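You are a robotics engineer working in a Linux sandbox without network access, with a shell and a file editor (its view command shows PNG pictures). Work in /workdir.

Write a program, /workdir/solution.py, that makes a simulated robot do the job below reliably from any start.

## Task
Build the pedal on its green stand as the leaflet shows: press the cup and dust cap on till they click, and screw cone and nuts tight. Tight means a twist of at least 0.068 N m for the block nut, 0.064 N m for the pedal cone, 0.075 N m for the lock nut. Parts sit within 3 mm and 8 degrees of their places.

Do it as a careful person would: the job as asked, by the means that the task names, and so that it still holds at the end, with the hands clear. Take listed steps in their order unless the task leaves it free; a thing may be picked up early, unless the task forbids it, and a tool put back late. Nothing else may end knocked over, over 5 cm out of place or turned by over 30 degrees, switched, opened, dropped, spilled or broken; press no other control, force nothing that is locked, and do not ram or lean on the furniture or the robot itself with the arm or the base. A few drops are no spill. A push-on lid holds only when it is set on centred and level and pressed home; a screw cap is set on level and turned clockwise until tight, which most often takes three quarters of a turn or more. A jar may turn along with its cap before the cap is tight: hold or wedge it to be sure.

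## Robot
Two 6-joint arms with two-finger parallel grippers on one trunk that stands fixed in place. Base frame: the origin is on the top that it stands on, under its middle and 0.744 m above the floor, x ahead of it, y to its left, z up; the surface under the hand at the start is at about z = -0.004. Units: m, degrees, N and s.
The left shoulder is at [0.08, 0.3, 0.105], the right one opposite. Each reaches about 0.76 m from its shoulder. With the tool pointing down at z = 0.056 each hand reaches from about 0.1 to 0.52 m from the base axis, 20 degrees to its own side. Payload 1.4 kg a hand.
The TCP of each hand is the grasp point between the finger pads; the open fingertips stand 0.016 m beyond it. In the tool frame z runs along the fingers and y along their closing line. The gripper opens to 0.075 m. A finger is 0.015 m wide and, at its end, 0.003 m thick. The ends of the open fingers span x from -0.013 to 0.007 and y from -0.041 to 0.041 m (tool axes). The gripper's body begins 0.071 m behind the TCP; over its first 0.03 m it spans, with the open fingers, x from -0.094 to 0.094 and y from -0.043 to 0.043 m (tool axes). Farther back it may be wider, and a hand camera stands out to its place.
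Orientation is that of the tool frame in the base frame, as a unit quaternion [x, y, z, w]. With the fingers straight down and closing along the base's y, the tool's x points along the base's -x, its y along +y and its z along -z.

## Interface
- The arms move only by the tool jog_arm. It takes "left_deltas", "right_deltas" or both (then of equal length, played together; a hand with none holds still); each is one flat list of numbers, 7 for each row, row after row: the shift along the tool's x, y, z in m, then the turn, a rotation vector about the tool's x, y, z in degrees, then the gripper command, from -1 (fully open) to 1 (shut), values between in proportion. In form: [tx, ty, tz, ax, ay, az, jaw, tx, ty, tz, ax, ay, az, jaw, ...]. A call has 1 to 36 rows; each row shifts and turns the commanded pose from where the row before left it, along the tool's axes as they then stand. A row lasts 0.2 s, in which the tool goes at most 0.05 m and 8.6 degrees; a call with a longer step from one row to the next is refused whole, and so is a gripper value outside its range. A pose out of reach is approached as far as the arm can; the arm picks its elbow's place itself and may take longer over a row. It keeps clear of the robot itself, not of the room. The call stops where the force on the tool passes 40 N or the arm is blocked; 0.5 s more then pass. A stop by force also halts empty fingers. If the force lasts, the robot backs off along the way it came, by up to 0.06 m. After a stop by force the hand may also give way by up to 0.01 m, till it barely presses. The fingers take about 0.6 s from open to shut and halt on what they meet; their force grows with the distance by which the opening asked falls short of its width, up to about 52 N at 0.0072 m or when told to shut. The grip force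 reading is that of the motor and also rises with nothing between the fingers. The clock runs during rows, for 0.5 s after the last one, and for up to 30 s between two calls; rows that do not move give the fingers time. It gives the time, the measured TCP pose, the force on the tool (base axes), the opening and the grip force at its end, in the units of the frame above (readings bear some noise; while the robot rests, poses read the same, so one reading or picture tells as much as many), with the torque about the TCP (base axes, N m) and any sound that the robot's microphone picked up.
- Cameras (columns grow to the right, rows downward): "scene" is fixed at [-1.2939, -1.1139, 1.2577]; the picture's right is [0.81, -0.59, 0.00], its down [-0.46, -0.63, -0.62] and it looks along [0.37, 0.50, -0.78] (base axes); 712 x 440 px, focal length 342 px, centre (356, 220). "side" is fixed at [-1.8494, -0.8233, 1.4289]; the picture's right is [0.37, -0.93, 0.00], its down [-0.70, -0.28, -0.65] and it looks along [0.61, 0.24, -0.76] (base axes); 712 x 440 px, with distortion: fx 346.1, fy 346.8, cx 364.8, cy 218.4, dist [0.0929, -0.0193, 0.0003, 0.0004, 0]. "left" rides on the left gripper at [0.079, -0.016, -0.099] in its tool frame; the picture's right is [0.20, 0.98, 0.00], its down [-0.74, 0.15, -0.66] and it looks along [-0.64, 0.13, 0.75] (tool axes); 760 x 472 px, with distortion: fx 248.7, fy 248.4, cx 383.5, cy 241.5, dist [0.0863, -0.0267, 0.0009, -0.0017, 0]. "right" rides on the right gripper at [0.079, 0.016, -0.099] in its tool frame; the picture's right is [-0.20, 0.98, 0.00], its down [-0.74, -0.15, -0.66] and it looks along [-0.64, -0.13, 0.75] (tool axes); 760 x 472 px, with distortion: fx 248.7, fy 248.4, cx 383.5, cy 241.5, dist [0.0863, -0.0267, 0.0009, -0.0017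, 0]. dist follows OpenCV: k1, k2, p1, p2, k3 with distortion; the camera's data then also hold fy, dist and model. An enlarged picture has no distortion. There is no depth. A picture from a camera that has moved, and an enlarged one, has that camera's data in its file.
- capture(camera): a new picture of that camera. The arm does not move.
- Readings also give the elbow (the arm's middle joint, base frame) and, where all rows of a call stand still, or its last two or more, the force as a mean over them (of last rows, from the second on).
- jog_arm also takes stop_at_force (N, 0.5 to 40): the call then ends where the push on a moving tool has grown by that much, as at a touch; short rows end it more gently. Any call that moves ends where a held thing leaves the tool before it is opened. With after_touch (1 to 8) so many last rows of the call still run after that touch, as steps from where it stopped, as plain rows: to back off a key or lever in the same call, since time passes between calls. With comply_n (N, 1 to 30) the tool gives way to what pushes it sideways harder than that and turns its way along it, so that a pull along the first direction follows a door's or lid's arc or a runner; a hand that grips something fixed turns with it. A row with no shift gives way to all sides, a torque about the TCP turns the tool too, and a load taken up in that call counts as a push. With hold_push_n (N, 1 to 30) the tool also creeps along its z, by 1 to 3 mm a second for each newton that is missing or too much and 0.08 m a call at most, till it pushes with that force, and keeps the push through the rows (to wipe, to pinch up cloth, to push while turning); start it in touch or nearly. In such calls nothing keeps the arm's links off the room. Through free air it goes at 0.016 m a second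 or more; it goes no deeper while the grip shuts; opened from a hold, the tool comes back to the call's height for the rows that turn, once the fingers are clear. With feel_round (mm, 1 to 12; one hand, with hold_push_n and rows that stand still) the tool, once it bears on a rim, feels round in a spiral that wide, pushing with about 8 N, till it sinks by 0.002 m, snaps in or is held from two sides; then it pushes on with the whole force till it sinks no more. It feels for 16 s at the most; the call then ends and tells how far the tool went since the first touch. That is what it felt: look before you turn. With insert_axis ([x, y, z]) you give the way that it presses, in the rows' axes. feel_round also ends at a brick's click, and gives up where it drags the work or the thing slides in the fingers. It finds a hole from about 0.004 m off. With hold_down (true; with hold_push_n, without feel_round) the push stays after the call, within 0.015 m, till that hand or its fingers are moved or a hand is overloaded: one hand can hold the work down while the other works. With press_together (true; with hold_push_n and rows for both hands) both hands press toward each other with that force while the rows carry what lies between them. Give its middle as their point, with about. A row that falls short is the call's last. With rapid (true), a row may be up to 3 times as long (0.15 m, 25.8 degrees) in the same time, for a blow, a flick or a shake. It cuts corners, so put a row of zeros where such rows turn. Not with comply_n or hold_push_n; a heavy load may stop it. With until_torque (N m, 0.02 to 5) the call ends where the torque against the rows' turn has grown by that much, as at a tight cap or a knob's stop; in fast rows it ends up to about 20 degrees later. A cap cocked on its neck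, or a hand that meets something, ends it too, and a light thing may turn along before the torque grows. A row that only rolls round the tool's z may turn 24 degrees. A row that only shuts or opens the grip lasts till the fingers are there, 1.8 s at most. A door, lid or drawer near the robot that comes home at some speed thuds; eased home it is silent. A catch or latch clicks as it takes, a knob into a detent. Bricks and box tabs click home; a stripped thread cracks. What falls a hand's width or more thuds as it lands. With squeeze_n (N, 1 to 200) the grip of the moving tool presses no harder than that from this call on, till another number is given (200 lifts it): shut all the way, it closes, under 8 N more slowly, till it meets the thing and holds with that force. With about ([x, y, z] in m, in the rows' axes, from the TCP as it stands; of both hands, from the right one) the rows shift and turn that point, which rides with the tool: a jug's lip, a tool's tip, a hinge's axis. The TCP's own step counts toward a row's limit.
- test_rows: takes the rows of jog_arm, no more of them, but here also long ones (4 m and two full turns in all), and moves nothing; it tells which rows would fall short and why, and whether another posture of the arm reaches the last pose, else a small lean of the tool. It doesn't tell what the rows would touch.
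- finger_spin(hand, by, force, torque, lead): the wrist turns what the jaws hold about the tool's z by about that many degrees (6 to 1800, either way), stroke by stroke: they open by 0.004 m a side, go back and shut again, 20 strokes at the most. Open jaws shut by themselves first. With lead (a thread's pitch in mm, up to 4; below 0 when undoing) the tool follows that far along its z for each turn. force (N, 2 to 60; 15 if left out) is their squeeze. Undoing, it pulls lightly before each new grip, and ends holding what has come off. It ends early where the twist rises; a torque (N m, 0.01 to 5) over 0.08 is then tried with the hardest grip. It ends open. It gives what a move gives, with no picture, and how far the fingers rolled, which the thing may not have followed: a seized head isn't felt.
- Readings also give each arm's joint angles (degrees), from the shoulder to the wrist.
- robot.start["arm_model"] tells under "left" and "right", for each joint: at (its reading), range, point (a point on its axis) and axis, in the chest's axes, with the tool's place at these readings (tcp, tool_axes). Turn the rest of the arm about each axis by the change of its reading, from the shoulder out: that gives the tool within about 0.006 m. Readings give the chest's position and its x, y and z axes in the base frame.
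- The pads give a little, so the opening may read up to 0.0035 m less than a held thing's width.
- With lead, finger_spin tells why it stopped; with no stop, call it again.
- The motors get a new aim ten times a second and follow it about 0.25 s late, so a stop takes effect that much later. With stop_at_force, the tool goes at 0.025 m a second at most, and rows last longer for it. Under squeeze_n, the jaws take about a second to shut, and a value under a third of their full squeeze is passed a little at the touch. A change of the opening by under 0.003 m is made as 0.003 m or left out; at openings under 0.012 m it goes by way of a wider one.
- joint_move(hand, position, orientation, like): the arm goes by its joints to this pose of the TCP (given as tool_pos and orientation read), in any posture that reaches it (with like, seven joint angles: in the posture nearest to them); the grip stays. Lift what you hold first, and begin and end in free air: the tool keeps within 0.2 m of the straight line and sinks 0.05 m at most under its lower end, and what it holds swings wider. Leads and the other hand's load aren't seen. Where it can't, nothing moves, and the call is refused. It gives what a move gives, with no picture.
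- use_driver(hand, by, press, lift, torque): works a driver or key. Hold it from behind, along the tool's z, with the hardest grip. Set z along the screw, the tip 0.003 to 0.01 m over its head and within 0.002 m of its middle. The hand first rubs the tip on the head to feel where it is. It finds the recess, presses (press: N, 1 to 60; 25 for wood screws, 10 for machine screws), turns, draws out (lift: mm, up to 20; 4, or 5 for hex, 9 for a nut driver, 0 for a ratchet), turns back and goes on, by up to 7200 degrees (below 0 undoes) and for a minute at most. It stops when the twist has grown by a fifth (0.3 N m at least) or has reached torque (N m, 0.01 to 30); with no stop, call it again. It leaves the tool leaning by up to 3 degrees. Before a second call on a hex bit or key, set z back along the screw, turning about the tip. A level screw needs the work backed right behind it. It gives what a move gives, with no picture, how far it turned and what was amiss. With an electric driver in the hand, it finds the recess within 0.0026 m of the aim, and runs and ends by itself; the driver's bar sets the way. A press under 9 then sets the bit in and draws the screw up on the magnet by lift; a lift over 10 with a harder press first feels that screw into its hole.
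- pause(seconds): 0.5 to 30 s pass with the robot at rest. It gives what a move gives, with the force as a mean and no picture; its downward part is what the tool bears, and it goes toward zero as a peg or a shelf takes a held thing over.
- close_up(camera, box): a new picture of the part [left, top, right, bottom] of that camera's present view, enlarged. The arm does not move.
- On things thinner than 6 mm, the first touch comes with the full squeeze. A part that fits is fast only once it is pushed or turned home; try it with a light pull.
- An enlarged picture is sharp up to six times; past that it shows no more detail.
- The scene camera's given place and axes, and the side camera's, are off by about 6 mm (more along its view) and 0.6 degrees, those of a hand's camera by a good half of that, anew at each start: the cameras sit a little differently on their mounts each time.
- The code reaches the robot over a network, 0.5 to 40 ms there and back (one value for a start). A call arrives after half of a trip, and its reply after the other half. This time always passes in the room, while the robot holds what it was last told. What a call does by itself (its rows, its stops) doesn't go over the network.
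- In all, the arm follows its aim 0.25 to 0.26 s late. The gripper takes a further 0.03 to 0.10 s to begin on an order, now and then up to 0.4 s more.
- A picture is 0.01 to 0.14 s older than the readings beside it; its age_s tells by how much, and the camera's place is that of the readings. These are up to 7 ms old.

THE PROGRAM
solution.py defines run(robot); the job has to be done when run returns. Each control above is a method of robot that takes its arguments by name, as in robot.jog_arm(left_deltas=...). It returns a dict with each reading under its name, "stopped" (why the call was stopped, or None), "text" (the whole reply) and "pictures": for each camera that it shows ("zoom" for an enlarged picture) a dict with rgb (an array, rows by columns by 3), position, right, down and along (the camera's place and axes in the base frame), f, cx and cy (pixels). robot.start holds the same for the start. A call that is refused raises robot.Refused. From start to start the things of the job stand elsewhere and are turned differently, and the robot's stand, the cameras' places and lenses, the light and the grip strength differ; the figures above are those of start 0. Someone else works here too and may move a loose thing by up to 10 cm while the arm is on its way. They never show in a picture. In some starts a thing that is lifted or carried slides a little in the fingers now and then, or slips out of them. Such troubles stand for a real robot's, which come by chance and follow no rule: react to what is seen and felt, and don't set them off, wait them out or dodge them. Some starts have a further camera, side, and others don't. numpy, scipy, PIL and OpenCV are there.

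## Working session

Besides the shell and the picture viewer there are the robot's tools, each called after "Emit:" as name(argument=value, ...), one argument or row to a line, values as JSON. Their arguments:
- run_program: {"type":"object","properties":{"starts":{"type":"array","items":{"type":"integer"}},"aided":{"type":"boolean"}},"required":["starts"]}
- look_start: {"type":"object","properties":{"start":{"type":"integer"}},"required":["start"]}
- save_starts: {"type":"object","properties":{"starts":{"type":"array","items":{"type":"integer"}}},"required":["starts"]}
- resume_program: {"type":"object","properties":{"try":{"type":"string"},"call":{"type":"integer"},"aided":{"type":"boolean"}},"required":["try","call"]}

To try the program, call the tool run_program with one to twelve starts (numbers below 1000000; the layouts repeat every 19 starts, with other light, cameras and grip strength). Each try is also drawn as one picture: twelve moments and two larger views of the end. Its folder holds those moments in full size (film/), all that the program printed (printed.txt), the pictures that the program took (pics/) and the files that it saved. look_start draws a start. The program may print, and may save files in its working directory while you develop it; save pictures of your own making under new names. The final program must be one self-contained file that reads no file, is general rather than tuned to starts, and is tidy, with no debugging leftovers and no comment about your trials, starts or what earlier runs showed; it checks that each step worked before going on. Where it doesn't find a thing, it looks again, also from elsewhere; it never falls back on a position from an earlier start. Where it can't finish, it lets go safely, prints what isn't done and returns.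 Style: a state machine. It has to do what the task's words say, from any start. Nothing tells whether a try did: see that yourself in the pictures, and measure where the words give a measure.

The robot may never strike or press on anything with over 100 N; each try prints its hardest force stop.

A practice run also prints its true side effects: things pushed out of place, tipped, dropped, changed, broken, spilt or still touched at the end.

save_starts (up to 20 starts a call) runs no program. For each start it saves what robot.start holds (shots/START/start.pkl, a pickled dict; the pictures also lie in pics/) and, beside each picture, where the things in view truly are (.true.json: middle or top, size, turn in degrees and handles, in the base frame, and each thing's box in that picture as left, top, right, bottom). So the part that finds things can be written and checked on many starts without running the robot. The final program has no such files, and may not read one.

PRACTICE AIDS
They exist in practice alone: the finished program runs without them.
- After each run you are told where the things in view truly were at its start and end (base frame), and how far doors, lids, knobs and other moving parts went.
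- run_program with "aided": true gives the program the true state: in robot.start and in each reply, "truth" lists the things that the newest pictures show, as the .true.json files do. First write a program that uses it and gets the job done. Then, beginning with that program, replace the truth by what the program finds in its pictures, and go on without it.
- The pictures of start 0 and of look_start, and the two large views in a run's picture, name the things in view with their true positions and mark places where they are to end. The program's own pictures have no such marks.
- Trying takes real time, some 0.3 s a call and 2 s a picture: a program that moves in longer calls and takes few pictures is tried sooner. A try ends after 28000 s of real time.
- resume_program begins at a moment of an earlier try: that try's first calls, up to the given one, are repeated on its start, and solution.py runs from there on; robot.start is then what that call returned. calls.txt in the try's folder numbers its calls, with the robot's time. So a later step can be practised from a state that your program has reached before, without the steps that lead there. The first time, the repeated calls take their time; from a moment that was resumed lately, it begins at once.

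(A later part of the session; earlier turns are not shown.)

View /workdir/pics/m.png

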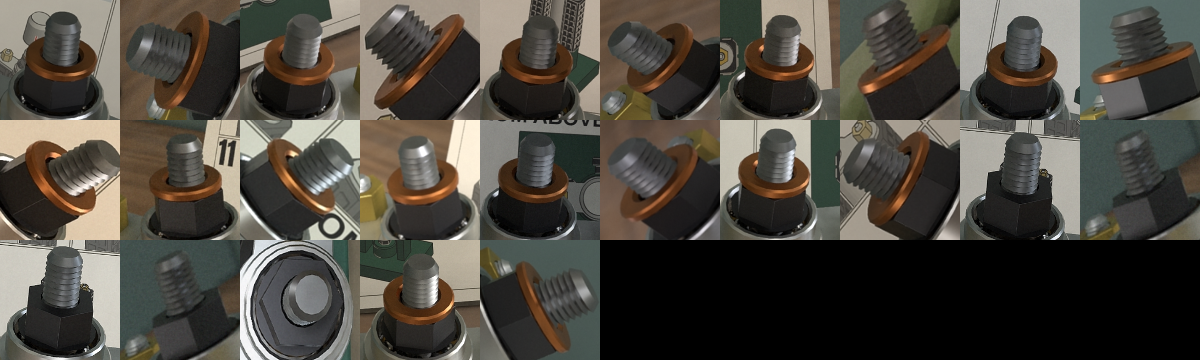

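```bash
cd /workdir && wc -l src/* && cat src/c_kit.py && cat src/l_fix.py
```

```text
     7 src/0_head.py
   112 src/a_geom.py
   217 src/b_shape.py
   270 src/c_kit.py
   190 src/d_view.py
   106 src/e_kin.py
   277 src/f_arm.py
    94 src/g_find.py
   267 src/h_cell.py
   155 src/i_gauge.py
   330 src/j_plan.py
   268 src/k_skill.py
   143 src/l_fix.py
   201 src/m_search.py
   184 src/n_job.py
  2821 total
from b_shape import *


# ---------------------------------------------------------------- the robot's and the kit's bodies

def finger_shape(side):
    """One finger in the hand's axes, with its pad in the plane y = 0."""
    shape = Shape(1).line((-4.3, 0, 16), (-37.9, 0.27 * side, -21))
    shape.line((6.5, 3.15 * side, 15), (7.2, 7.6 * side, -11.3)).line((7.2, 7.6 * side, -11.3), (7.4, 11.5 * side, -21))
    shape.step = 0.3
    shape.line((6.5, 0, 16), (-4.3, 0, 16)).line((6.5, 0, 16), (6.5, 2.5 * side, 16))
    sections = [(16, -4.3, 6.5, 3.0), (-11.3, -29.1, 7.2, 7.6), (-21, -37.9, 7.4, 11.5), (-56, -72, 8, 28), (-71, -88, 8, 8)]
    for pair in zip(sections, sections[1:]):
        shape.solid([(x, y * side, z) for z, far, near, thick in pair for x in (far, near) for y in (0, thick)])
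    return shape


def box_shape(x, y, z):
    return Shape(10).solid(list(itertools.product(x, y, z)))


def add_plate(shape, low, high):
    """The outline that both plates of the pedal have."""
    neck = np.arcsin(9.45 / 14)
    for z, side in itertools.product((low, high), (-1, 1)):
        shape.ring(9, z, 26 * side, -side * np.pi / 2, np.pi)
        shape.ring(14, z, 0, neck + (side < 0) * np.pi, np.pi - 2 * neck)
        for y in (-1, 1):
            shape.line((14 * side * np.cos(neck), 9.45 * y, z), (26 * side, 9 * y, z))
    shape.solid([(*p, z) for p in stadium(26, 9) for z in (low, high)])
    return shape.lathe([(14, low), (14, high)], smooth=(0, 1))


def stand_shape():
    shape = Shape(2).prism(rectangle(54.7, 39.7), 2.5, 18.6).lathe([(16, 18.6), (16, 34.1)])
    for side in (-1, 1):
        shape.prism(rectangle(4.9, 11.7, 29 * side), 18.6, 52.6)
    shape.step = 1.2
    for side in (-1, 1):
        shape.lathe([(2.5, 55.5), (2.5, 137.6), (2.5, 146.75), (1.45, 148)], 26 * side, smooth=(2,))
    shape.lathe([(4.5, 65), (4.5, 138), (3.9, 139), (3.9, 163.5), (2.9, 165)], smooth=(0, 2, 3))
    return add_plate(shape, 53, 55.5)


def leaflet_shape():
    (front, low), (back, high) = LEAFLET_SHEET
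    shape = Shape(10).solid([(x, y, z) for x in (-210, 210) for y, z in ((front, low), (97, 0), (97, high), (back, high))])
    for x, y, z in ((-210, front, low), (210, back, high)):
        shape.line((x, front, low), (x, back, high)).line((-210, y, z), (210, y, z))
    return shape


FINGERS = {side: finger_shape(side) for side in (-1, 1)}
PAD = np.array([1.1, 0, 10.6]) * MM
TIP_CORNERS = np.array([(-4.3, 0, 16), (6.5, 0, 16)]) * MM
PALM = box_shape((-94, 8), (-45, 45), (-100, -71)).lathe([(38, -195), (38, -100)], -44)
CAMERA_CASE = box_shape((-13, 13), (-13, 13), (-25, 0)).solid(
    [(x, y + 0.75 * along, z + 0.65 * along - 12) for x, y, z in itertools.product((-5, 5), repeat=3) for along in (0, 80)])
CAMERA_ROOM = box_shape((-22, 22), (-22, 50), (-26, -1))
LINK_RADII = (45, 42, 38)
POLE = Shape(10).lathe([(60, -10), (60, 30)]).lathe([(25, 30), (25, 700)])
PLINTH = box_shape((-52, 52), (-112, 112), (-67, -45))
STAND = stand_shape()
BOARD_HALF = np.array([280, 110]) * MM
TABLE_LEVEL = -12 * MM
BOARD = Shape(8).prism(rectangle(*BOARD_HALF / MM), TABLE_LEVEL / MM, 0)
PEG = Shape(10).lathe([(4, 0), (4, 16)])
HERE = np.eye(4)
LEAFLET_SHEET = np.array([(-95, 4), (76, 263)])
LEAFLET = leaflet_shape()
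TABLE = box_shape((-700, 700), (-500, 400), (-60, -12))
WALL = box_shape((-700, 900), (390, 600), (0, 800))
CLUTTER = box_shape((-700, 700), (-500, 400), (-60, 85))


def block_shape():
    quarters = [rotation(EZ * k * np.pi / 2) for k in range(4)]
    shape = Shape(1).prism([(turn @ (11.13, y, 0))[:2] for turn in quarters for y in (-8.4, 8.4)], 0, 80, upright_edges=False)
    for turn in quarters[:2]:
        shape.solid([turn @ corner for corner in itertools.product((-11.9, 11.9), (-6.85, 6.85), (5, 75))])
    treads = (np.linspace(8, 72, 8)[:, None] + np.linspace(-2, 2, 5)).ravel()
    shape.ribs = [turn @ (x, y * side, 0) + np.outer(treads, EZ)
                  for turn in quarters for x, y in ((11.13, 8.4), (11.9, 6.85)) for side in (-1, 1)]
    return shape.ring(2.9, 0).ring(2.9, 80)


def plate_shape():
    shape = add_plate(Shape(1), 0.15, 2.35)
    for (radius, x), z in itertools.product([(2.9, -26), (6.85, 0), (2.9, 26)], (0.15, 2.35)):
        shape.ring(radius, z, x)
    return shape


def nut_shape(flats, height, bore):
    return Shape(0.5).prism(hexagon(flats), 0, height).ring(bore, 0).ring(bore, height)


def cage_shape():
    shape = Shape(0.6).lathe([(8.83, 1.65), (8.83, 2.35)]).ring(4.5, 1.65).ring(4.5, 2.35)
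    for k in range(11):
        shape.ball(6.8 * level(k * 2 * np.pi / 11) + 2 * EZ, 1.83)
    return shape


@dataclass(frozen=True)
class Band:
    """A place on a part where fingers can close. Sizes in mm, angles in degrees."""
    width: float
    turns: Sequence  # the turns about the part's axis at which they can
    lowest: float  # how far down the fingertips reach when they come from above
    highest: float  # and how far up when they come from below
    x: float = 0.0
    cost: float = 0.0  # how much less sure the hold is


@dataclass(frozen=True, eq=False)
class Kind:
    """A kind of part. Its frame lies in the middle of its underside as it is built in."""
    name: str
    shape: Shape
    folds: int  # how many turns about its axis look alike; 0 if all do
    reversible: bool
    rests: Sequence  # the tilts of its axis at which it can lie, in degrees
    bands: Sequence
    clarity: float  # the share of its edges that a picture of it usually shows
    squeeze: float = 18.0
    last_resorts: Sequence = ()  # further bands, for a part that lies at the very end of an arm's reach

    @property
    def height(self):
        return self.shape.box[1][2]

    @property
    def thin(self):
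        return self.height < 5 * MM

    @property
    def keyed(self):
        """Whether its turn about its axis matters on the pedal."""
        return self.folds in (2, 4)

    @property
    def swivels(self):
        """Whether it turns between the pads at the least touch."""
        return self.thin and not self.keyed

    def spins(self, spacing):
        """Turns about its axis, about spacing apart, that make it look different."""
        count = round(2 * np.pi / self.folds / spacing) if self.folds else 1
        return [pose(axes=rotation(EZ * 2 * np.pi * (k - count // 2) / max(count * self.folds, 1))) for k in range(count)]

    def attitudes(self, tilt, spacing):
        """Its frames at one tilt for all headings, with its middle over the origin and its lowest point at z = 0."""
        tilted = pose(axes=rotation(EY * tilt * DEG))
        if tilt % 180 == 0:
            frames = [spin @ tilted for spin in self.spins(spacing)]
        else:
            frames = [pose(axes=rotation(EZ * yaw)) @ tilted @ roll for roll in self.spins(45 * DEG)[::-1]
                      for yaw in np.arange(0, np.pi * (2 - self.reversible), spacing)]
        return [shifted(frame, -np.r_[apply(frame, self.shape.middle)[:2], apply(frame, self.shape.corners)[:, 2].min()])
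                for frame in frames]


ALL_ROUND, FOUR_FLATS, SIX_FLATS = range(0, 360, 15), range(0, 360, 90), range(30, 360, 60)
BARREL = Kind("barrel", Shape(1).lathe([(8.73, 0), (8.73, 80)]).ring(6.63, 0).ring(6.63, 80),
              0, True, (0, 90), [Band(17.5, ALL_ROUND, 55, 25)], 0.68, 30)
BLOCK = Kind("tread block", block_shape(), 4, True, (0, 90),
             [Band(23, FOUR_FLATS, 55, 25), Band(23, FOUR_FLATS, 68, 12, cost=0.5), Band(23, FOUR_FLATS, 60, 20, -5, 1),
              Band(27.6, range(45, 360, 90), 55, 25, cost=2)], 0.78, 35,
             [Band(width, range(turn, 360, 90), 69, None, 8, 3)
              for turn, width in ((0, 23), (15, 25), (28, 26), (62, 26), (75, 25))])
PLATE = Kind("end plate", plate_shape(), 2, True, (0,),
             [Band(18.4, (0, 180), -under, 2.5 + under, x, cost) for under, cost in ((5, 0), (-0.2, 3)) for x in (-21, 21)], 0.7)
NUT = Kind("block nut", nut_shape(10, 6.9, 2.76), 6, True, (0, 90),
           [Band(10, SIX_FLATS, -1, 8), Band(10, SIX_FLATS, 1, 6, cost=0.5)], 0.7)
CUP = Kind("cup", Shape(0.8).lathe([(6.4, 0), (6.4, 6), (13, 6), (13, 8)]).tube(9.77, 11.1, 8, 14).ring(4.9, 0),
           0, False, (0, 180, 42, 108), [Band(22.2, ALL_ROUND, 10, None), Band(26, ALL_ROUND, None, 13, cost=0.5)], 0.58)
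CAGE = Kind("ball cage", cage_shape(), 11, True, (0,),
            [Band(17.6, ALL_ROUND, -3.5, 7.5), Band(17.6, ALL_ROUND, 0.4, 3.6, cost=0.5)], 0.54)
CONE = Kind("cone", Shape(0.6).prism(hexagon(14), 2.6, 9.4).lathe([(5.5, 0), (8.55, 2.6)]).ring(4.23, 9.4).ring(4.23, 0),
            6, False, (0, 180, 103), [Band(14, SIX_FLATS, 3.2, None), Band(17, ALL_ROUND, None, 5, cost=0.5)], 0.6)
WASHER = Kind("washer", Shape(0.5).lathe([(8, 0.2), (8, 1.35)]).ring(4.22, 0.2).ring(4.22, 1.35),
              0, True, (0,), [Band(16, ALL_ROUND, -5, 6.5), Band(16, ALL_ROUND, 0.1, 1.5, cost=0.5)], 0.56)
LOCK_NUT = Kind("lock nut", nut_shape(12, 6.5, 4.18), 6, True, (0, 90),
                [Band(12, SIX_FLATS, 0.5, 6), Band(12, SIX_FLATS, 1.5, 5, cost=0.5)], 0.62)
CAP = Kind("dust cap", Shape(0.8).lathe([(13, 0), (13, 22), (10.65, 26)], smooth=(1,)).ring(11.9, 0),
           0, False, (0, 180, 90), [Band(26, ALL_ROUND, 8, 14)], 0.6, 25)


@dataclass(frozen=True, eq=False)
class Step:
    """One step of the leaflet. Lengths in mm."""
    kind: Kind
    x: float  # which of the two rods and the spindle takes the part
    mouths: tuple  # the heights at which it has to find its way over or into something
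    rest: float  # the height to which it slides
    seat: float  # the height at which it ends
    peg: tuple  # where the board has a peg for it
    fixing: str = None
    hold: Band = None  # where the fingers screw or press it
    floor: float = 0.0  # and how low their tips may come for that
    torque: float = 0.0

    @property
    def pegged(self):
        """Whether the part is kept on its peg, rather than left about."""
        return self.kind not in (BLOCK, CUP, CAP)

    def frame(self, height=None, yaw=0.0):
        return pose((self.x * MM, 0, self.seat * MM if height is None else height), rotation(EZ * yaw))

    def held_at(self, height, yaw):
        """The frame for the fingers to go by when the part is at this height."""
        return self.frame(max(height, (self.floor - self.hold.lowest) * MM), yaw)


STEPS = [Step(BARREL, 0, (165,), 55.5, 55.5, (-115, 50, 0)),
         Step(BLOCK, -26, (148,), 55.5, 55.5, (-235, 50, 0)),
         Step(BLOCK, 26, (148,), 55.5, 55.5, (-175, 50, 0)),
         Step(PLATE, 0, (165, 148), 135.5, 135.5, (-150, -45, 9)),
         Step(NUT, -26, (148,), 143, 138, (-240, -70, 6), "screw", Band(10, SIX_FLATS, -1, None), 139, 0.068),
         Step(NUT, 26, (148,), 143, 138, (-240, -20, 6), "screw", Band(10, SIX_FLATS, -1, None), 139, 0.068),
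         Step(CUP, 0, (165,), 134, 132, (110, 50, 4), "press", Band(22.2, ALL_ROUND, 10.4, None)),
         Step(CAGE, 0, (165,), 141, 141, (170, 50, 8)),
         Step(CONE, 0, (165,), 150.6, 144.7, (230, 50, 5), "screw", Band(14, SIX_FLATS, 2.8, None), 147.3, 0.064),
         Step(WASHER, 0, (165,), 154.6, 154.6, (110, -40, 9)),
         Step(LOCK_NUT, 0, (165,), 162, 156.5, (170, -40, 6), "screw", Band(12, SIX_FLATS, -1, None), 157.8, 0.075),
         Step(CAP, 0, (165, 146), 142.4, 140.2, (230, -40, 0), "press", Band(0, ALL_ROUND, 27, None))]


@dataclass(eq=False)
class Part:
    """A part, with its pose on the board or, while an arm holds it, in that hand."""
    kind: Kind
    frame: np.ndarray = None
    doubt: np.ndarray = None
    holder: object = None
    band: Band = None
    step: Step = None
    last_seen: np.ndarray = None
    clarity: dict = field(default_factory=dict)  # how well it has last shown in the hand, for each arm's camera

    @property
    def shape(self):
        return self.kind.shape

    @property
    def place(self):
        return self.holder.hand @ self.frame if self.holder else self.frame

    def pass_to(self, holder, frame):
        if self.holder:
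            self.holder.part = None
        if holder:
            holder.part = self
        self.holder, self.frame, self.step, self.clarity = holder, frame, None, {}

    def build_in(self, step, height, yaw):
        self.pass_to(None, step.frame(height, yaw))
        self.step = step

    def lose(self):
        self.last_seen = self.place[:3, 3]
        self.pass_to(None, None)


def resting_doubt(kind, frame, shift):
    """The doubt about a part that lies on something."""
    carry, lean = lever(-frame[:3, :3] @ kind.shape.middle), 1 if abs(frame[2, 2]) > 0.95 else 4
    return carry @ spread(np.array([shift, shift, 2.5 * MM]), np.array([lean, lean, 6]) * DEG) @ carry.T
from k_skill import *


# ---------------------------------------------------------------- screwing and pressing

class Fixer:
    """Screws nuts tight in strokes about their axis, and presses parts home."""
    AT_NUT = np.diag([0.5, 0.5, 1, 0.01, 0.01, 0.01])
    IDLE_TWIST = 0.11  # what the joints' friction adds to the reading, until that has been measured
    SPARE_TWIST = 0.05
    PITCH = 1 * MM

    def __init__(self, cell, gauge, planner):
        self.cell, self.gauge, self.planner = cell, gauge, planner

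    def look_at(self, arm, part, doubt=0.3 * MM):
        """Measures the hand against the pedal, and a part's height and turn on it. Tells whether the part shows."""
        part.frame = part.step.frame(part.frame[2, 3], heading(part.frame[:3, 0]))
        part.doubt = spread(np.array([0.1 * MM, 0.1 * MM, doubt]), np.array([0.3, 0.3, 6]) * DEG)
        return bool(self.gauge.measure(part, [arm], part.kind.spins(10 * DEG)))

    def height_of(self, arm, part, doubt):
        for size in (1, 3):
            if self.look_at(arm, part, size * doubt):
                return part.frame[2, 3]
            self.gauge.loosen(arm, 1)
        raise Setback(f"the {part.kind.name} does not show on the pedal")

    def come_down(self, descent, part, swing=0.0):
        """Brings the open fingers down to just over a part on the pedal."""
        arm, hand = descent.arm, descent.hand
        self.cell.make_room(descent, swing)
        arm.set_opening(descent.opening + 6 * MM)
        self.cell.enter(descent)
        for rise in (arm.hand[2, 3] - hand[2, 3] - 4 * MM, 8 * MM):
            self.look_at(arm, part)
            arm.glide(shifted(hand, rise * EZ), 6 * MM)
            arm.settle(shifted(hand, rise * EZ), apply(hand, PAD), AT_PART, 1.5 * MM)
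        self.look_at(arm, part)
        self.gauge.teach(arm)
        arm.set_opening(descent.opening)

    def swing(self, descent, part, start, end, lift):
        """Takes the hand round a nut's axis from one azimuth to another."""
        arm, path = descent.arm, [descent.arm.angles]
        for azimuth in np.linspace(start, end, int(abs(end - start) / (7.5 * DEG)) + 2)[1:]:
            path.append(arm.reach(shifted(descent.grip.hand(part.step.held_at(part.frame[2, 3], azimuth)), lift * EZ), path[-1]))
            if path[-1] is None:
                raise Setback(f"the {arm.side} arm cannot swing round the {part.kind.name}")
        arm.drive(path[1:], free=lift > 0)

    def twist(self, arm, enough):
        """The torque with which the arm turns clockwise, its own friction included; read again if it is enough."""
        readings = [arm.reply[arm.side + "_ft_torque"][2]]
        while np.mean(readings) > enough and len(readings) < 3:
            arm.rest()
            readings.append(arm.reply[arm.side + "_ft_torque"][2])
        return np.mean(readings)

    def stroke(self, descent, part, azimuths, squeeze, enough):
        """Grips the nut and turns it through the azimuths until the twist is enough. Gives the twist at each stop."""
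        arm, hand, twists = descent.arm, descent.grip.hand(part.step.held_at(part.frame[2, 3], azimuths[0])), []
        arm.settle(hand, apply(hand, PAD), self.AT_NUT, 0.9 * MM, 3)
        arm.set_opening(0, squeeze_n=squeeze)
        trace("  shut", round(azimuths[0] / DEG), arm.width, arm.reply[arm.side + "_grip_force"])  # DEV
        for start, end in itertools.pairwise(azimuths):
            if not 0.8 < arm.width / descent.grip.width < 1.16:
                raise Setback(f"the fingers are not on the {part.kind.name}")
            self.swing(descent, part, start, end, -0.5 * MM)
            twists.append(self.twist(arm, enough))
            trace("  turned", round(end / DEG), arm.width, arm.reply[arm.side + "_grip_force"], twists[-1])  # DEV
            if twists[-1] > enough:
                break
        arm.let_go(descent.opening)
        return twists

    def screw(self, part):
        """Runs a nut down, and tightens it until the twist has twice exceeded the idle one by more than is asked."""
        descent, span = self.planner.turning(part)
        if descent is None:
            raise Impasse(f"no arm can turn the {part.kind.name}")
        arm, step, high, low = descent.arm, part.step, descent.yaw + span / 2, descent.yaw - span / 2
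        trace("  turning", arm.side, "lean", np.arccos(-descent.grip.frame[2, 2]) / DEG, high / DEG, span / DEG)  # DEV
        self.come_down(descent, part, span / 2)
        for start, end in itertools.pairwise((descent.yaw, low, high)):
            self.swing(descent, part, start, end, 3 * MM)
            self.look_at(arm, part)
            self.gauge.teach(arm)
        idle, heights, proofs, stalls = [self.IDLE_TWIST] * 3, [np.inf] * 2, 0, 0
        while proofs < 2 and stalls * span < 1200 * DEG:
            heights.append(self.height_of(arm, part, 0.4 * MM))
            stalled = min(heights[:-2]) - heights[-1] < 0.7 * self.PITCH * span / (2 * np.pi)
            near, start = stalled or proofs or heights[-1] < (step.seat + 0.8) * MM, high
            square = high - 25 * DEG + wrap(heading(part.frame[:3, 0]) - high + 55 * DEG, 60 * DEG)
            if near and low + 20 * DEG < square < high - 8 * DEG:
                start = square
                self.swing(descent, part, high, start, 1 * MM)
                self.look_at(arm, part)
            azimuths = np.linspace(start, low, round((start - low) / (20 * DEG)) + 1 if near or len(idle) < 8 else 2)
            enough = np.median(idle) + step.torque + self.SPARE_TWIST
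            squeeze = np.interp(stalls * span / DEG, (400, 900), (26, 45)) if near else 12
            twists = self.stroke(descent, part, azimuths, squeeze, enough)
            proofs, stalls, idle = proofs + (twists[-1] > enough), stalls + stalled, idle + ([] if near else twists)
            part.frame = shifted(part.frame, -EZ * self.PITCH * span / (2 * np.pi) * (not near))
            self.swing(descent, part, azimuths[len(twists)], high if proofs < 2 else descent.yaw, 1 * MM)
        arm.back_out()
        if proofs < 2 or heights[-1] > (step.seat + 2) * MM:
            raise Setback(f"the {part.kind.name} does not get tight on its seat")

    def press(self, part):
        """Pushes a part straight down, harder and harder, until it clicks."""
        descent = self.planner.pressing(part)
        if descent is None:
            raise Impasse(f"no arm can press the {part.kind.name}")
        arm = descent.arm
        trace("  pressing", arm.side, "lean", np.arccos(-descent.grip.frame[2, 2]) / DEG, descent.yaw / DEG)  # DEV
        self.come_down(descent, part)
        for attempt, rise in enumerate(np.array([2, 0, 1, 2]) * MM):
            hand = descent.grip.hand(part.step.frame(part.frame[2, 3] + rise, descent.yaw))
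            arm.settle(hand, apply(hand, PAD), AT_PART, 0.7 * MM)
            self.gauge.measure(part, [arm])
            if attempt:
                arm.set_opening(0, squeeze_n=30)
                if abs(arm.width - descent.grip.width + 1.5 * MM) < 2 * MM:
                    break
                arm.let_go(descent.opening)
        else:
            raise Setback(f"the fingers are not on the {part.kind.name}")
        angles, (hand, jacobian) = arm.angles, arm.real.jacobian(arm.angles)
        tip = apply(hand, TIP_CORNERS[1])
        give = -(lever(tip - hand[:3, 3]) @ jacobian)[2] / arm.STIFFNESS
        self.cell.hush()
        for force in range(4, 53, 4):
            stopped = arm.command([angles + give * (force - k) for k in (2, 0, 0)])
            moved = apply(arm.real.forward(arm.angles), TIP_CORNERS[1]) - tip
            trace("  push", force, moved / MM, arm.reply[arm.side + "_wrist_force"], arm.width, stopped)  # DEV
            if stopped or self.cell.heard(*CLICKS) or norm(moved[:2]) > 7 * MM or moved[2] < -(12 + 0.4 * force) * MM:
                break
        arm.command(np.linspace(arm.aim, angles, 5)[1:])
        arm.let_go(descent.opening)
        arm.back_out()
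        if not self.cell.heard(*CLICKS) and self.height_of(arm, part, 2 * MM) > (part.step.seat + 0.7) * MM:
            raise Setback(f"the {part.kind.name} has not gone home")
```

```bash
cd /workdir && cat src/i_gauge.py
```

```text
from h_cell import *


# ---------------------------------------------------------------- measuring

def slip(part, size):
    """The doubt about a held part that may have slid and turned between the pads."""
    carry, turn = lever(part.frame[:3, 3] - PAD), np.array([6, 9, 6] if part.kind.swivels else [1.2, 2, 1.2])
    return carry @ spread(size * np.array([1, 0.3, 1]) * MM, np.minimum(size * turn, 12) * DEG) @ carry.T


class Gauge:
    """A Kalman filter over the slack of both arms and the pose of one part, fed with close pictures."""
    SLACK = spread(1.5 * MM, 0.35 * DEG)
    PLAY = 0.09 * DEG
    JITTER = spread(0.06 * MM, 0.02 * DEG)
    RANGING = 0.012  # the share by which a thing's size in one picture may mislead about its distance
    PIVOTS = (0, -10, 10, -20, 20, -32, 32, -45, 45)
    TIPS = np.array([(0, 0, 165), (-26, 0, 148), (26, 0, 148), (-26, 0, 122), (26, 0, 122)]) * MM

    def __init__(self, cell):
        self.cell = cell
        self.covariance = block_diag(self.SLACK, self.SLACK, self.SLACK)
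        self.marks = {arm: -np.inf for arm in cell.arms}
        self.part = self.doubt = None
        self.firm = False  # whether the holder's own camera last saw the part sit where it should

    def _slot(self, arm):
        return slice(0, 6) if arm is self.cell.arms[0] else slice(6, 12)

    def _carried(self, arm, frame):
        """How the state moves a frame that rides with an arm's hand."""
        rows = np.zeros((6, 18))
        if arm:
            rows[:, self._slot(arm)] = lever(frame[:3, 3] - arm.hand[:3, 3])
        return rows

    def _catch_up(self, part):
        """Allows for the arms' moves since the last picture, and for a new part or a new doubt about it."""
        if part and (part is not self.part or part.doubt is not self.doubt):
            self.covariance = block_diag(self.covariance[:12, :12], part.doubt)
        self.part = part
        for arm in self.cell.arms:
            slot, kept = self._slot(arm), np.exp((self.marks[arm] - arm.travelled) / (250 * MM))
            play = arm.real.jacobian(arm.angles)[1] * self.PLAY * (kept < 1)
            self.covariance[slot] *= kept
            self.covariance[:, slot] *= kept
            self.covariance[slot, slot] += (1 - kept ** 2) * self.SLACK + play @ play.T + self.JITTER
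            self.marks[arm] = arm.travelled

    def _fit(self, arm, view, bodies, guesses, rows):
        """Fits bodies at one of the guessed frames, which the state moves as rows tell."""
        view.frame = arm.hand @ arm.mount
        points = view.outline(placed(bodies, guesses[0]))[0]
        anchor = apply(inverse(guesses[0]), points.mean(axis=0)) if len(points) else bodies[0][0].middle
        doubt = rows @ self.covariance @ rows.T + self.JITTER / 10
        carry, sight = lever(guesses[0][:3, :3] @ anchor)[:3], apply(guesses[0], anchor) - view.eye
        reach = 3 * np.sqrt(np.linalg.eigvalsh(carry @ doubt @ carry.T)[-1]) / norm(sight)
        doubt[:3, :3] += np.outer(sight, sight) * self.RANGING ** 2
        fit = best_fit(view, bodies, guesses, min(6 + reach * view.focal[0], 150), lambda _: doubt, 3, anchor)
        self.told = "%.2f/%d %s" % (fit.score, fit.count, "" if fit.info is None else (carry @ difference(fit.frame, fit.expected) / MM).round(1))  # DEV
        return fit if fit.count >= 25 else Fit(fit.frame)

    def _absorb(self, fit, rows):
        gain = self.covariance @ rows.T @ inverse(fit.doubt)
        change = gain @ difference(fit.frame, fit.expected)
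        self.covariance = self.covariance - gain @ (fit.doubt - inverse(inverse(fit.doubt) + fit.info)) @ gain.T
        for arm in self.cell.arms:
            arm.slack = arm.slack + change[self._slot(arm)]
        self.part.frame = nudged(self.part.frame, change[12:])
        self.part.doubt = self.doubt = self.covariance[12:, 12:].copy()

    def _blockers(self, without):
        hands = [body for arm in self.cell.arms for body in arm.hand_bodies(arm.hand, arm.width)[:3]]
        return hands + [(part.shape, part.place) for part in self.cell.parts if part.frame is not None and part not in without]

    def _see_pedal(self, arm, view):
        built = [part for part in self.cell.parts if part.step and part.kind in (PLATE, CUP) and part is not self.part]
        bodies, rows = [(STAND, HERE), *((part.shape, part.frame) for part in built)], -self._carried(arm, HERE)
        view.blockers = self._blockers(built)
        fit = self._fit(arm, view, bodies, [HERE], rows)
        trace("   pedal", view.n, arm.side, self.told)  # DEV
        if fit.score > 0.35:
            self._absorb(fit, rows)
        elif fit.count > 100:
            self.loosen(arm, 0.7)

    def _see_part(self, arm, view, variations):
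        part = self.part
        view.blockers = [(STAND, HERE), *self._blockers([part])]
        rows = self._carried(part.holder, part.place) - self._carried(arm, part.place)
        rows[:, 12:] = np.kron(np.eye(2), part.holder.hand[:3, :3] if part.holder else np.eye(3))
        fit = self._fit(arm, view, [(part.shape, HERE)], [part.place @ each for each in variations], rows)
        trace("   part ", view.n, arm.side, self.told)  # DEV
        wanted = 0.75 * max(part.kind.clarity, part.clarity.get(arm, 0))
        if part.holder and fit.score < wanted:
            fit = self._find_again(arm, view, rows, fit)
        if arm is part.holder:
            self.firm = fit.score >= 0.85 * wanted
        if fit.score < 0.62 * part.kind.clarity:
            return False
        part.frame = part.frame @ inverse(part.place) @ fit.expected
        part.clarity[arm] = fit.score
        self._absorb(fit, rows)
        return True

    def _find_again(self, arm, view, rows, poor):
        """A clearly better fit than the poor one, for a held part that has slid or a hand that is off; else the poor one."""
        part, hand, kept = self.part, self.part.holder.hand, self.covariance
        firm = self.firm and arm is not part.holder
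        blind = part.holder if arm is not part.holder and part.kind in (BARREL, BLOCK) else None  # the part hides the stand
        self.covariance = kept + block_diag(*(4 * self.SLACK * (each is blind) for each in self.cell.arms), slip(part, 1 if firm else 3))
        pivoted = [turned(part.place, hand[:3, 1] * turn * DEG, apply(hand, PAD)) for turn in ([0] if firm else self.PIVOTS)]
        fit = self._fit(arm, view, [(part.shape, HERE)], pivoted, rows)
        trace("   slid?", view.n, arm.side, self.told)  # DEV
        if fit.merit > poor.merit + 0.08 and (arm is part.holder or fit.merit > max(poor.merit + 0.15, 0.55)):
            return fit
        self.covariance = kept
        return poor

    def loosen(self, arm, size):
        """Adds to the doubt about where an arm is."""
        self._catch_up(self.part)
        self.covariance[self._slot(arm), self._slot(arm)] += size ** 2 * self.SLACK

    def inspect(self, arm, part, variations=(HERE,)):
        """Improves a part's pose with one arm's camera, and tells whether the part shows there."""
        self._catch_up(part)
        corners, slot = apply(part.place, part.shape.corners), self._slot(arm).start
        doubt = part.doubt[0, 0] + self.covariance[slot, slot] * (arm is not part.holder)
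        view = arm.look(corners, border=arm.lens["f"] * (4 * MM + 3 * np.sqrt(doubt)) / norm(corners.mean(axis=0) - arm.camera().eye))
        return self._see_part(arm, view, variations)

    def measure(self, part, arms, variations=(HERE,)):
        """Improves the pose of a part on or over the pedal, and tells with which arms' cameras it shows."""
        self._catch_up(part)
        corners = apply(part.place, part.shape.corners[(part.shape.corners[:, 2] < 30 * MM) | bool(part.step)])
        arms = [arm for arm in arms if arm.faces(corners)]
        views = {arm: arm.look(np.vstack([corners, self.TIPS]), border=15) for arm in arms}
        seen = []
        for arm in sorted(arms, key=lambda arm: arm is not part.holder):
            if arm is not part.holder:
                self._see_pedal(arm, views[arm])
            if self._see_part(arm, views[arm], variations):
                seen.append(arm)
        if part.holder in views:
            self._see_pedal(part.holder, views[part.holder])
        trace("  at", part.place[:3, 3] / MM, "lean", part.place[:2, 2] / DEG, "yaw", round(heading(part.place[:3, 0]) / DEG, 1), "in hand", part.frame[:3, 3] / MM, part.frame[:3, 2].round(3))  # DEV
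        return seen

    def teach(self, arm):
        """Lets an arm's linkage take over what is known of its slack."""
        hand, carry, slot = arm.hand, lever(arm.camera().eye - arm.hand[:3, 3]), self._slot(arm)
        arm.learn(arm.angles, hand @ arm.mount, np.linalg.inv(carry @ self.covariance[slot, slot] @ carry.T))
        arm.slack = difference(hand, arm.real.forward(arm.angles))
```

```bash
cd /workdir && cat src/k_skill.py
```

```text
from j_plan import *


# ---------------------------------------------------------------- handling parts

AT_PART = np.diag([1, 1, 1, 0.02, 0.02, 0.02])
CLICKS = "click", "snap"


class Handler:
    """Picks parts up, regrips them and threads them on, guided by both hand cameras."""

    def __init__(self, cell, gauge):
        self.cell, self.gauge = cell, gauge

    def shows(self, arm, part):
        """Whether a part shows about where it is thought to be."""
        spins = [HERE] if part.holder else part.kind.spins(10 * DEG)
        if self.gauge.inspect(arm, part, spins):
            return True
        part.doubt = part.doubt + (slip(part, 2) if part.holder else resting_doubt(part.kind, part.frame, 7 * MM))
        self.gauge.loosen(arm, 2)
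        return self.gauge.inspect(arm, part, spins)

    def keep_track(self, part, descent):
        """Makes sure that a part is still so near to its planned place that the descent to it holds good."""
        if not self.shows(descent.arm, part):
            if not (part.holder or part.step):
                part.lose()
            raise Setback(f"the {part.kind.name} is not where it was")
        moved = difference(descent.hand_at(part), descent.hand)
        if not part.holder and norm(moved / np.repeat([15 * MM, 18 * DEG], 3)) > 1:
            raise Setback(f"the {part.kind.name} has moved")

    def take(self, part, descent):
        """Comes up to a part in stages, with a look after each, and closes the fingers on it."""
        arm, way = descent.arm, descent.way
        arm.set_opening(descent.opening if part.holder else arm.WIDEST)
        self.cell.enter(descent)
        self.gauge.loosen(arm, 3 if part.holder else 0)
        clear = (apply(descent.place, part.shape.corners) @ way).max() - (apply(descent.hand, TIP_CORNERS) @ way).min()
        for gap, tolerance in ((clear + 8 * MM, 2 * MM), (2 * MM, 1.5 * MM)):
            self.keep_track(part, descent)
            arm.set_opening(descent.opening)
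            goal = descent.hand_at(part)
            goal = shifted(goal, min(gap, (arm.hand - goal)[:3, 3] @ way) * way)
            arm.glide(goal)
            arm.settle(goal, apply(goal, PAD), AT_PART, tolerance)
        for attempt in range(4):
            self.gauge.inspect(arm, part)
            goal = descent.hand_at(part)
            miss = arm.miss(goal, apply(goal, PAD), AT_PART)
            if attempt == 3 or miss < 0.8 * MM:
                break
            arm.settle(goal, apply(goal, PAD), AT_PART, 0.6 * MM)
        if miss > 5 * MM:
            raise Setback(f"the fingers do not get to the {part.kind.name}")
        part.frame = skewed(part, part.frame, descent.skew)
        self.grasp(arm, part, descent.grip)

    def grasp(self, arm, part, grip):
        frame = inverse(arm.hand) @ part.place
        arm.set_opening(0, squeeze_n=part.kind.squeeze)
        trace("  grasp", arm.side, difference(frame, grip.frame) / np.repeat([MM, DEG], 3), "width", arm.width, grip.width, arm.reply[arm.side + "_grip_force"])  # DEV
        if not arm.holds(grip.width):
            raise Setback(f"the fingers missed the {part.kind.name}")
        frame = shifted(frame, -EY * apply(frame, apply(inverse(grip.frame), PAD))[1])
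        part.pass_to(arm, upright_grip(part.kind, Grip(frame, grip.band)).frame)
        part.band, part.doubt = grip.band, slip(part, 1.0)

    def check_hold(self, arm):
        """Makes sure that the fingers still hold their part, and looks how it sits in them."""
        part = arm.part
        if not arm.holds(part.band.width * MM):
            raise Setback(f"the {part.kind.name} has left the fingers")
        part.doubt = part.doubt + slip(part, 1.0)
        seen = self.gauge.inspect(arm, part)  # DEV
        trace("  hold", seen, arm.width, part.frame[:3, 3] / MM, part.frame[:3, 2].round(3)); return  # DEV
        self.gauge.inspect(arm, part)

    def pick(self, part, descent):
        arm = descent.arm
        self.cell.make_room(descent)
        self.take(part, descent)
        arm.glide(shifted(arm.hand, 14 * MM * EZ), 4 * MM, free=False)
        arm.back_out()
        self.check_hold(arm)

    def hand_over(self, part, angles, descent):
        giver, taker = part.holder, descent.arm
        self.cell.park(taker, [angles])
        self.cell.travel(giver, angles)
        self.check_hold(giver)
        self.take(part, descent)
        retreat = parting_way(giver.hand, taker.hand)
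        giver.way_out = retreat, giver.hand[:3, 3] + 30 * MM * retreat
        giver.let_go(giver.width + 14 * MM)
        giver.back_out()
        taker.back_out()
        self.check_hold(taker)

    def set_down(self, part, descent):
        arm, planned = descent.arm, part.frame
        self.cell.make_room(descent)
        self.cell.enter(descent)
        self.check_hold(arm)
        hand = descent.hand @ planned @ inverse(part.frame)
        arm.glide(shifted(hand, 8 * MM * EZ))
        arm.glide(shifted(hand, -2.5 * MM * EZ), 2 * MM, free=False)
        part.pass_to(None, descent.place)
        part.doubt = resting_doubt(part.kind, part.frame, 5 * MM)
        arm.let_go(arm.width + 8 * MM)
        arm.set_opening(descent.opening)
        arm.back_out()

    # threading on

    def post_watcher(self, arm, places):
        """Brings the other arm to where it is clear of a part held at the places, and sees the first from aside."""
        watcher, middle = arm.twin, places[0][:3, 3]
        hands = [place @ inverse(arm.part.frame) for place in places]
        sight = unit((hands[0] @ arm.mount)[:2, 3] - middle[:2])
        stations = [angles for angles in map(arm.reach, hands) if angles is not None]
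        worker = [body for angles in stations for body in arm.bodies(angles)[:7]]

        def cost(offsets, postures):
            distance = np.linalg.norm(offsets, axis=1)
            return (5 * distance + 2.5 * (np.abs(unit(offsets[:, :2]) @ sight) - 0.35) ** 2
                    + 2 * (offsets[:, 2] / distance - 0.35) ** 2 + 0.05 * np.linalg.norm(postures - watcher.angles, axis=1))

        def full_cost(angles):
            camera = watcher.camera(watcher.real.forward(angles), self.cell.things()[2:] + worker[:7])
            points = visible_edges([(arm.part.shape, places[0])], camera.eye)[0]
            shown = camera.sees(points[points[:, 2] < middle[2] + 30 * MM]).mean()
            return cost(camera.eye[None] - middle, angles[None])[0] - 1.6 * min(shown, 0.55)

        watcher.set_opening(watcher.WIDEST)
        points = middle + np.array([(0, 0, -16), (14, 0, 0), (-14, 0, 0), (0, 14, 0), (0, -14, 0), (0, 0, 20)]) * MM
        postures = (angles for angles in self.cell.viewpoints(watcher, points, cost, self.cell.furniture + worker[2:7], also=worker)
                    if watcher.allowed_beside(angles, stations))
        self.cell.go_to_any(watcher, sorted(itertools.islice(postures, 40), key=full_cost)[self.cell.setbacks:])

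    def measure(self, arm, sliding=0.25):
        arm.part.doubt = arm.part.doubt + slip(arm.part, sliding)
        return self.gauge.measure(arm.part, self.cell.arms)

    def hand_for(self, descent, place):
        """The hand's pose that has the held part at place, turned no more from the planned one than is needed."""
        part, planned = descent.arm.part, descent.hand[:3, :3]
        hand = place @ inverse(part.frame)
        if part.kind.swivels:
            axes = rotation(0.5 * rotation_vector(hand[:3, :3] @ planned.T) * (1, 1, 0)) @ planned
            return pose(place[:3, 3] - axes @ part.frame[:3, 3], axes)
        return hand if part.kind.keyed else turned(hand, EZ * wrap(heading(planned[:, 1]) - heading(hand[:3, 1])), place[:3, 3])

    def line_up(self, descent, place, weights, tolerance):
        """Brings the held part to a place in free air until the cameras see it there."""
        arm = descent.arm
        for attempt in range(8):
            goal = self.hand_for(descent, place)
            if norm(arm.part.place[:3, 3] - place[:3, 3]) > 4 * MM:
                arm.glide(goal, 5 * MM)
            arm.settle(goal, place[:3, 3], weights, 0.8 * tolerance)
            self.measure(arm)
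            if arm.miss(self.hand_for(descent, place), place[:3, 3], weights) < tolerance * (1 + 0.15 * attempt):
                break

    def thread_on(self, descent, mouth, gaps):
        """Gets the held part past a mouth. The elbow alone makes the last move, so that it runs true."""
        arm, part = descent.arm, descent.arm.part
        hand, jacobian = arm.real.jacobian(arm.angles)
        way = lever(part.place[:3, 3] - hand[:3, 3]) @ jacobian[:, 2]
        lean = 0.006 if part.kind.swivels else 0.015
        weights = np.diag([1, 1, 0.3, lean, lean, 0.03 if part.kind is PLATE else 0.006])
        weights[:2, 2] = -way[:2] / way[2]
        for gap in gaps:
            self.line_up(descent, nudged(mouth, way * gap / way[2]), weights, max(0.18 * gap, 0.45 * MM))
        arm.drive([arm.angles + np.eye(6)[2] * (mouth[2, 3] - 4 * MM - part.place[2, 3]) / way[2]], free=False)
        for attempt in range(5):
            trace("  entering")  # DEV
            seen, off = self.measure(arm, 0.6), part.place[:3, 3] - mouth[:3, 3]
            if seen and off[2] < -2 * MM and norm(off[:2]) < (4 * MM if part.kind in (BARREL, CAP) else 2.5 * MM):
                return True
            if attempt < 4:
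                place = shifted(mouth, -4 * MM * EZ - 0.4 * MM * attempt * unit(off * (1, 1, 0)))
                arm.nudge(self.hand_for(descent, place), place[:3, 3], AT_PART, free=False)
        arm.glide(shifted(arm.hand, (mouth[2, 3] + 4 * MM - part.place[2, 3]) * EZ), 4 * MM, free=False)
        self.measure(arm, 1.0)
        return False

    def lower(self, descent, place):
        """Slides the held part down in stages, each of which presses only lightly on whatever stops it."""
        arm, part = descent.arm, descent.arm.part
        for stage in itertools.count():
            goal = shifted(place, max(0.0, part.place[2, 3] - place[2, 3] - min(8 + 6 * stage, 20) * MM) * EZ)
            arm.glide(self.hand_for(descent, goal), 4 * MM, free=False)
            if goal[2, 3] == place[2, 3] or part.place[2, 3] > goal[2, 3] + 4 * MM:
                return

    def put_on(self, part, step, descent):
        """Threads the held part on, slides it down as far as it goes and lets go of it."""
        arm, planned = descent.arm, part.frame
        self.cell.make_room(descent)
        self.cell.enter(descent)
        self.check_hold(arm)
        if norm(difference(part.frame, planned) / np.repeat([2.5 * MM, 9 * DEG], 3)) > 1 + part.kind.height / (40 * MM):
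            raise Setback(f"the {part.kind.name} has slid in the fingers")
        self.post_watcher(arm, [step.frame((step.mouths[-1] + 3) * MM, descent.yaw), descent.place, part.place])
        self.measure(arm)
        for height in np.array(step.mouths) * MM:
            mouth, gaps = step.frame(height, descent.yaw), np.array([8, 2.5]) * MM
            if height < step.mouths[0] * MM:
                self.lower(descent, shifted(mouth, 3 * MM * EZ))
                gaps = [1.5 * MM]
            if not (self.thread_on(descent, mouth, gaps) or any(self.thread_on(descent, mouth, gaps[-1:]) for _ in range(2))):
                raise Setback(f"the {part.kind.name} does not go on")
            trace("  entered True")  # DEV
        for attempt in range(6):
            self.lower(descent, shifted(descent.place, min(attempt, 2) * 0.8 * MM * level(2.4 * attempt) - 1 * MM * EZ))
            self.measure(arm, 0.6)
            if part.place[2, 3] < descent.place[2, 3] + 2.5 * MM:
                break
        off = part.place[:3, 3] - descent.place[:3, 3]
        if off[2] > max(4 * MM, (step.mouths[-1] * MM - descent.place[2, 3]) / 2) or norm(off[:2]) > 9 * MM:
            raise Setback(f"the {part.kind.name} does not slide down")
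        self.gauge.teach(arm)
        part.build_in(step, part.place[2, 3], heading(part.place[:3, 0]))
        arm.let_go(arm.width + 8 * MM)
        arm.back_out()

    # checking

    def find_on_pedal(self, part, heights, arms):
        """Looks for a part at each of the heights on its rod or spindle in turn, and tells whether it shows."""
        yaw = heading(part.frame[:3, 0])
        for height in heights:
            part.frame = part.step.frame(height, yaw)
            part.doubt = spread(np.array([0.6, 0.6, 0.7 if part.kind is CAGE else 2]) * MM, np.array([2, 2, 5]) * DEG)
            if self.gauge.measure(part, arms, part.kind.spins(10 * DEG) if part.kind is not PLATE else [HERE]) \
                    and part.frame[2, 3] > (part.step.seat - 3) * MM:
                return True
        part.frame = part.step.frame(heights[0], yaw)
        return False

    def look_down(self, part):
        """Brings a camera to where it looks steeply down on a part, from a side chosen by chance. Gives its arm."""
        points = part.frame[:3, 3] + np.array([(15, 0, 0), (-15, 0, 0), (0, 15, 0), (0, -15, 0), (0, 0, 25)]) * MM
        best = 0.15 * EZ + 0.07 * level(self.cell.random.uniform(0, 2 * np.pi))
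        for arm in sorted(self.cell.arms, key=lambda arm: norm(arm.foot)):
            self.cell.park(arm.twin)
            arm.set_opening(arm.WIDEST)
            if self.cell.go_to_any(arm, self.cell.viewpoints(arm, points, lambda offsets, _: np.linalg.norm(offsets - best, axis=1),
                                                             self.cell.furniture)):
                return arm
        raise Setback(f"no camera gets a view of the {part.kind.name}")

    def locate_built(self, part):
        """Measures a part that has been let go of on the pedal, and tells whether it is there."""
        heights = np.arange(part.step.rest * MM, part.frame[2, 3] + 2 * MM, 3 * MM) if part.frame[2, 3] > part.step.rest * MM \
            else [part.frame[2, 3]]
        trace("  released")  # DEV
        if part.kind is not CAGE and self.find_on_pedal(part, heights, self.cell.arms):
            return True
        return any(self.find_on_pedal(part, heights, [self.look_down(part)]) for _ in range(3))

    def sits_well(self, part):
        askew = part.kind.keyed and abs(wrap(heading(part.frame[:3, 0]), np.pi / 2)) > 5.5 * DEG
        return part.frame[2, 3] < (part.step.rest + 2.5) * MM and not askew
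```

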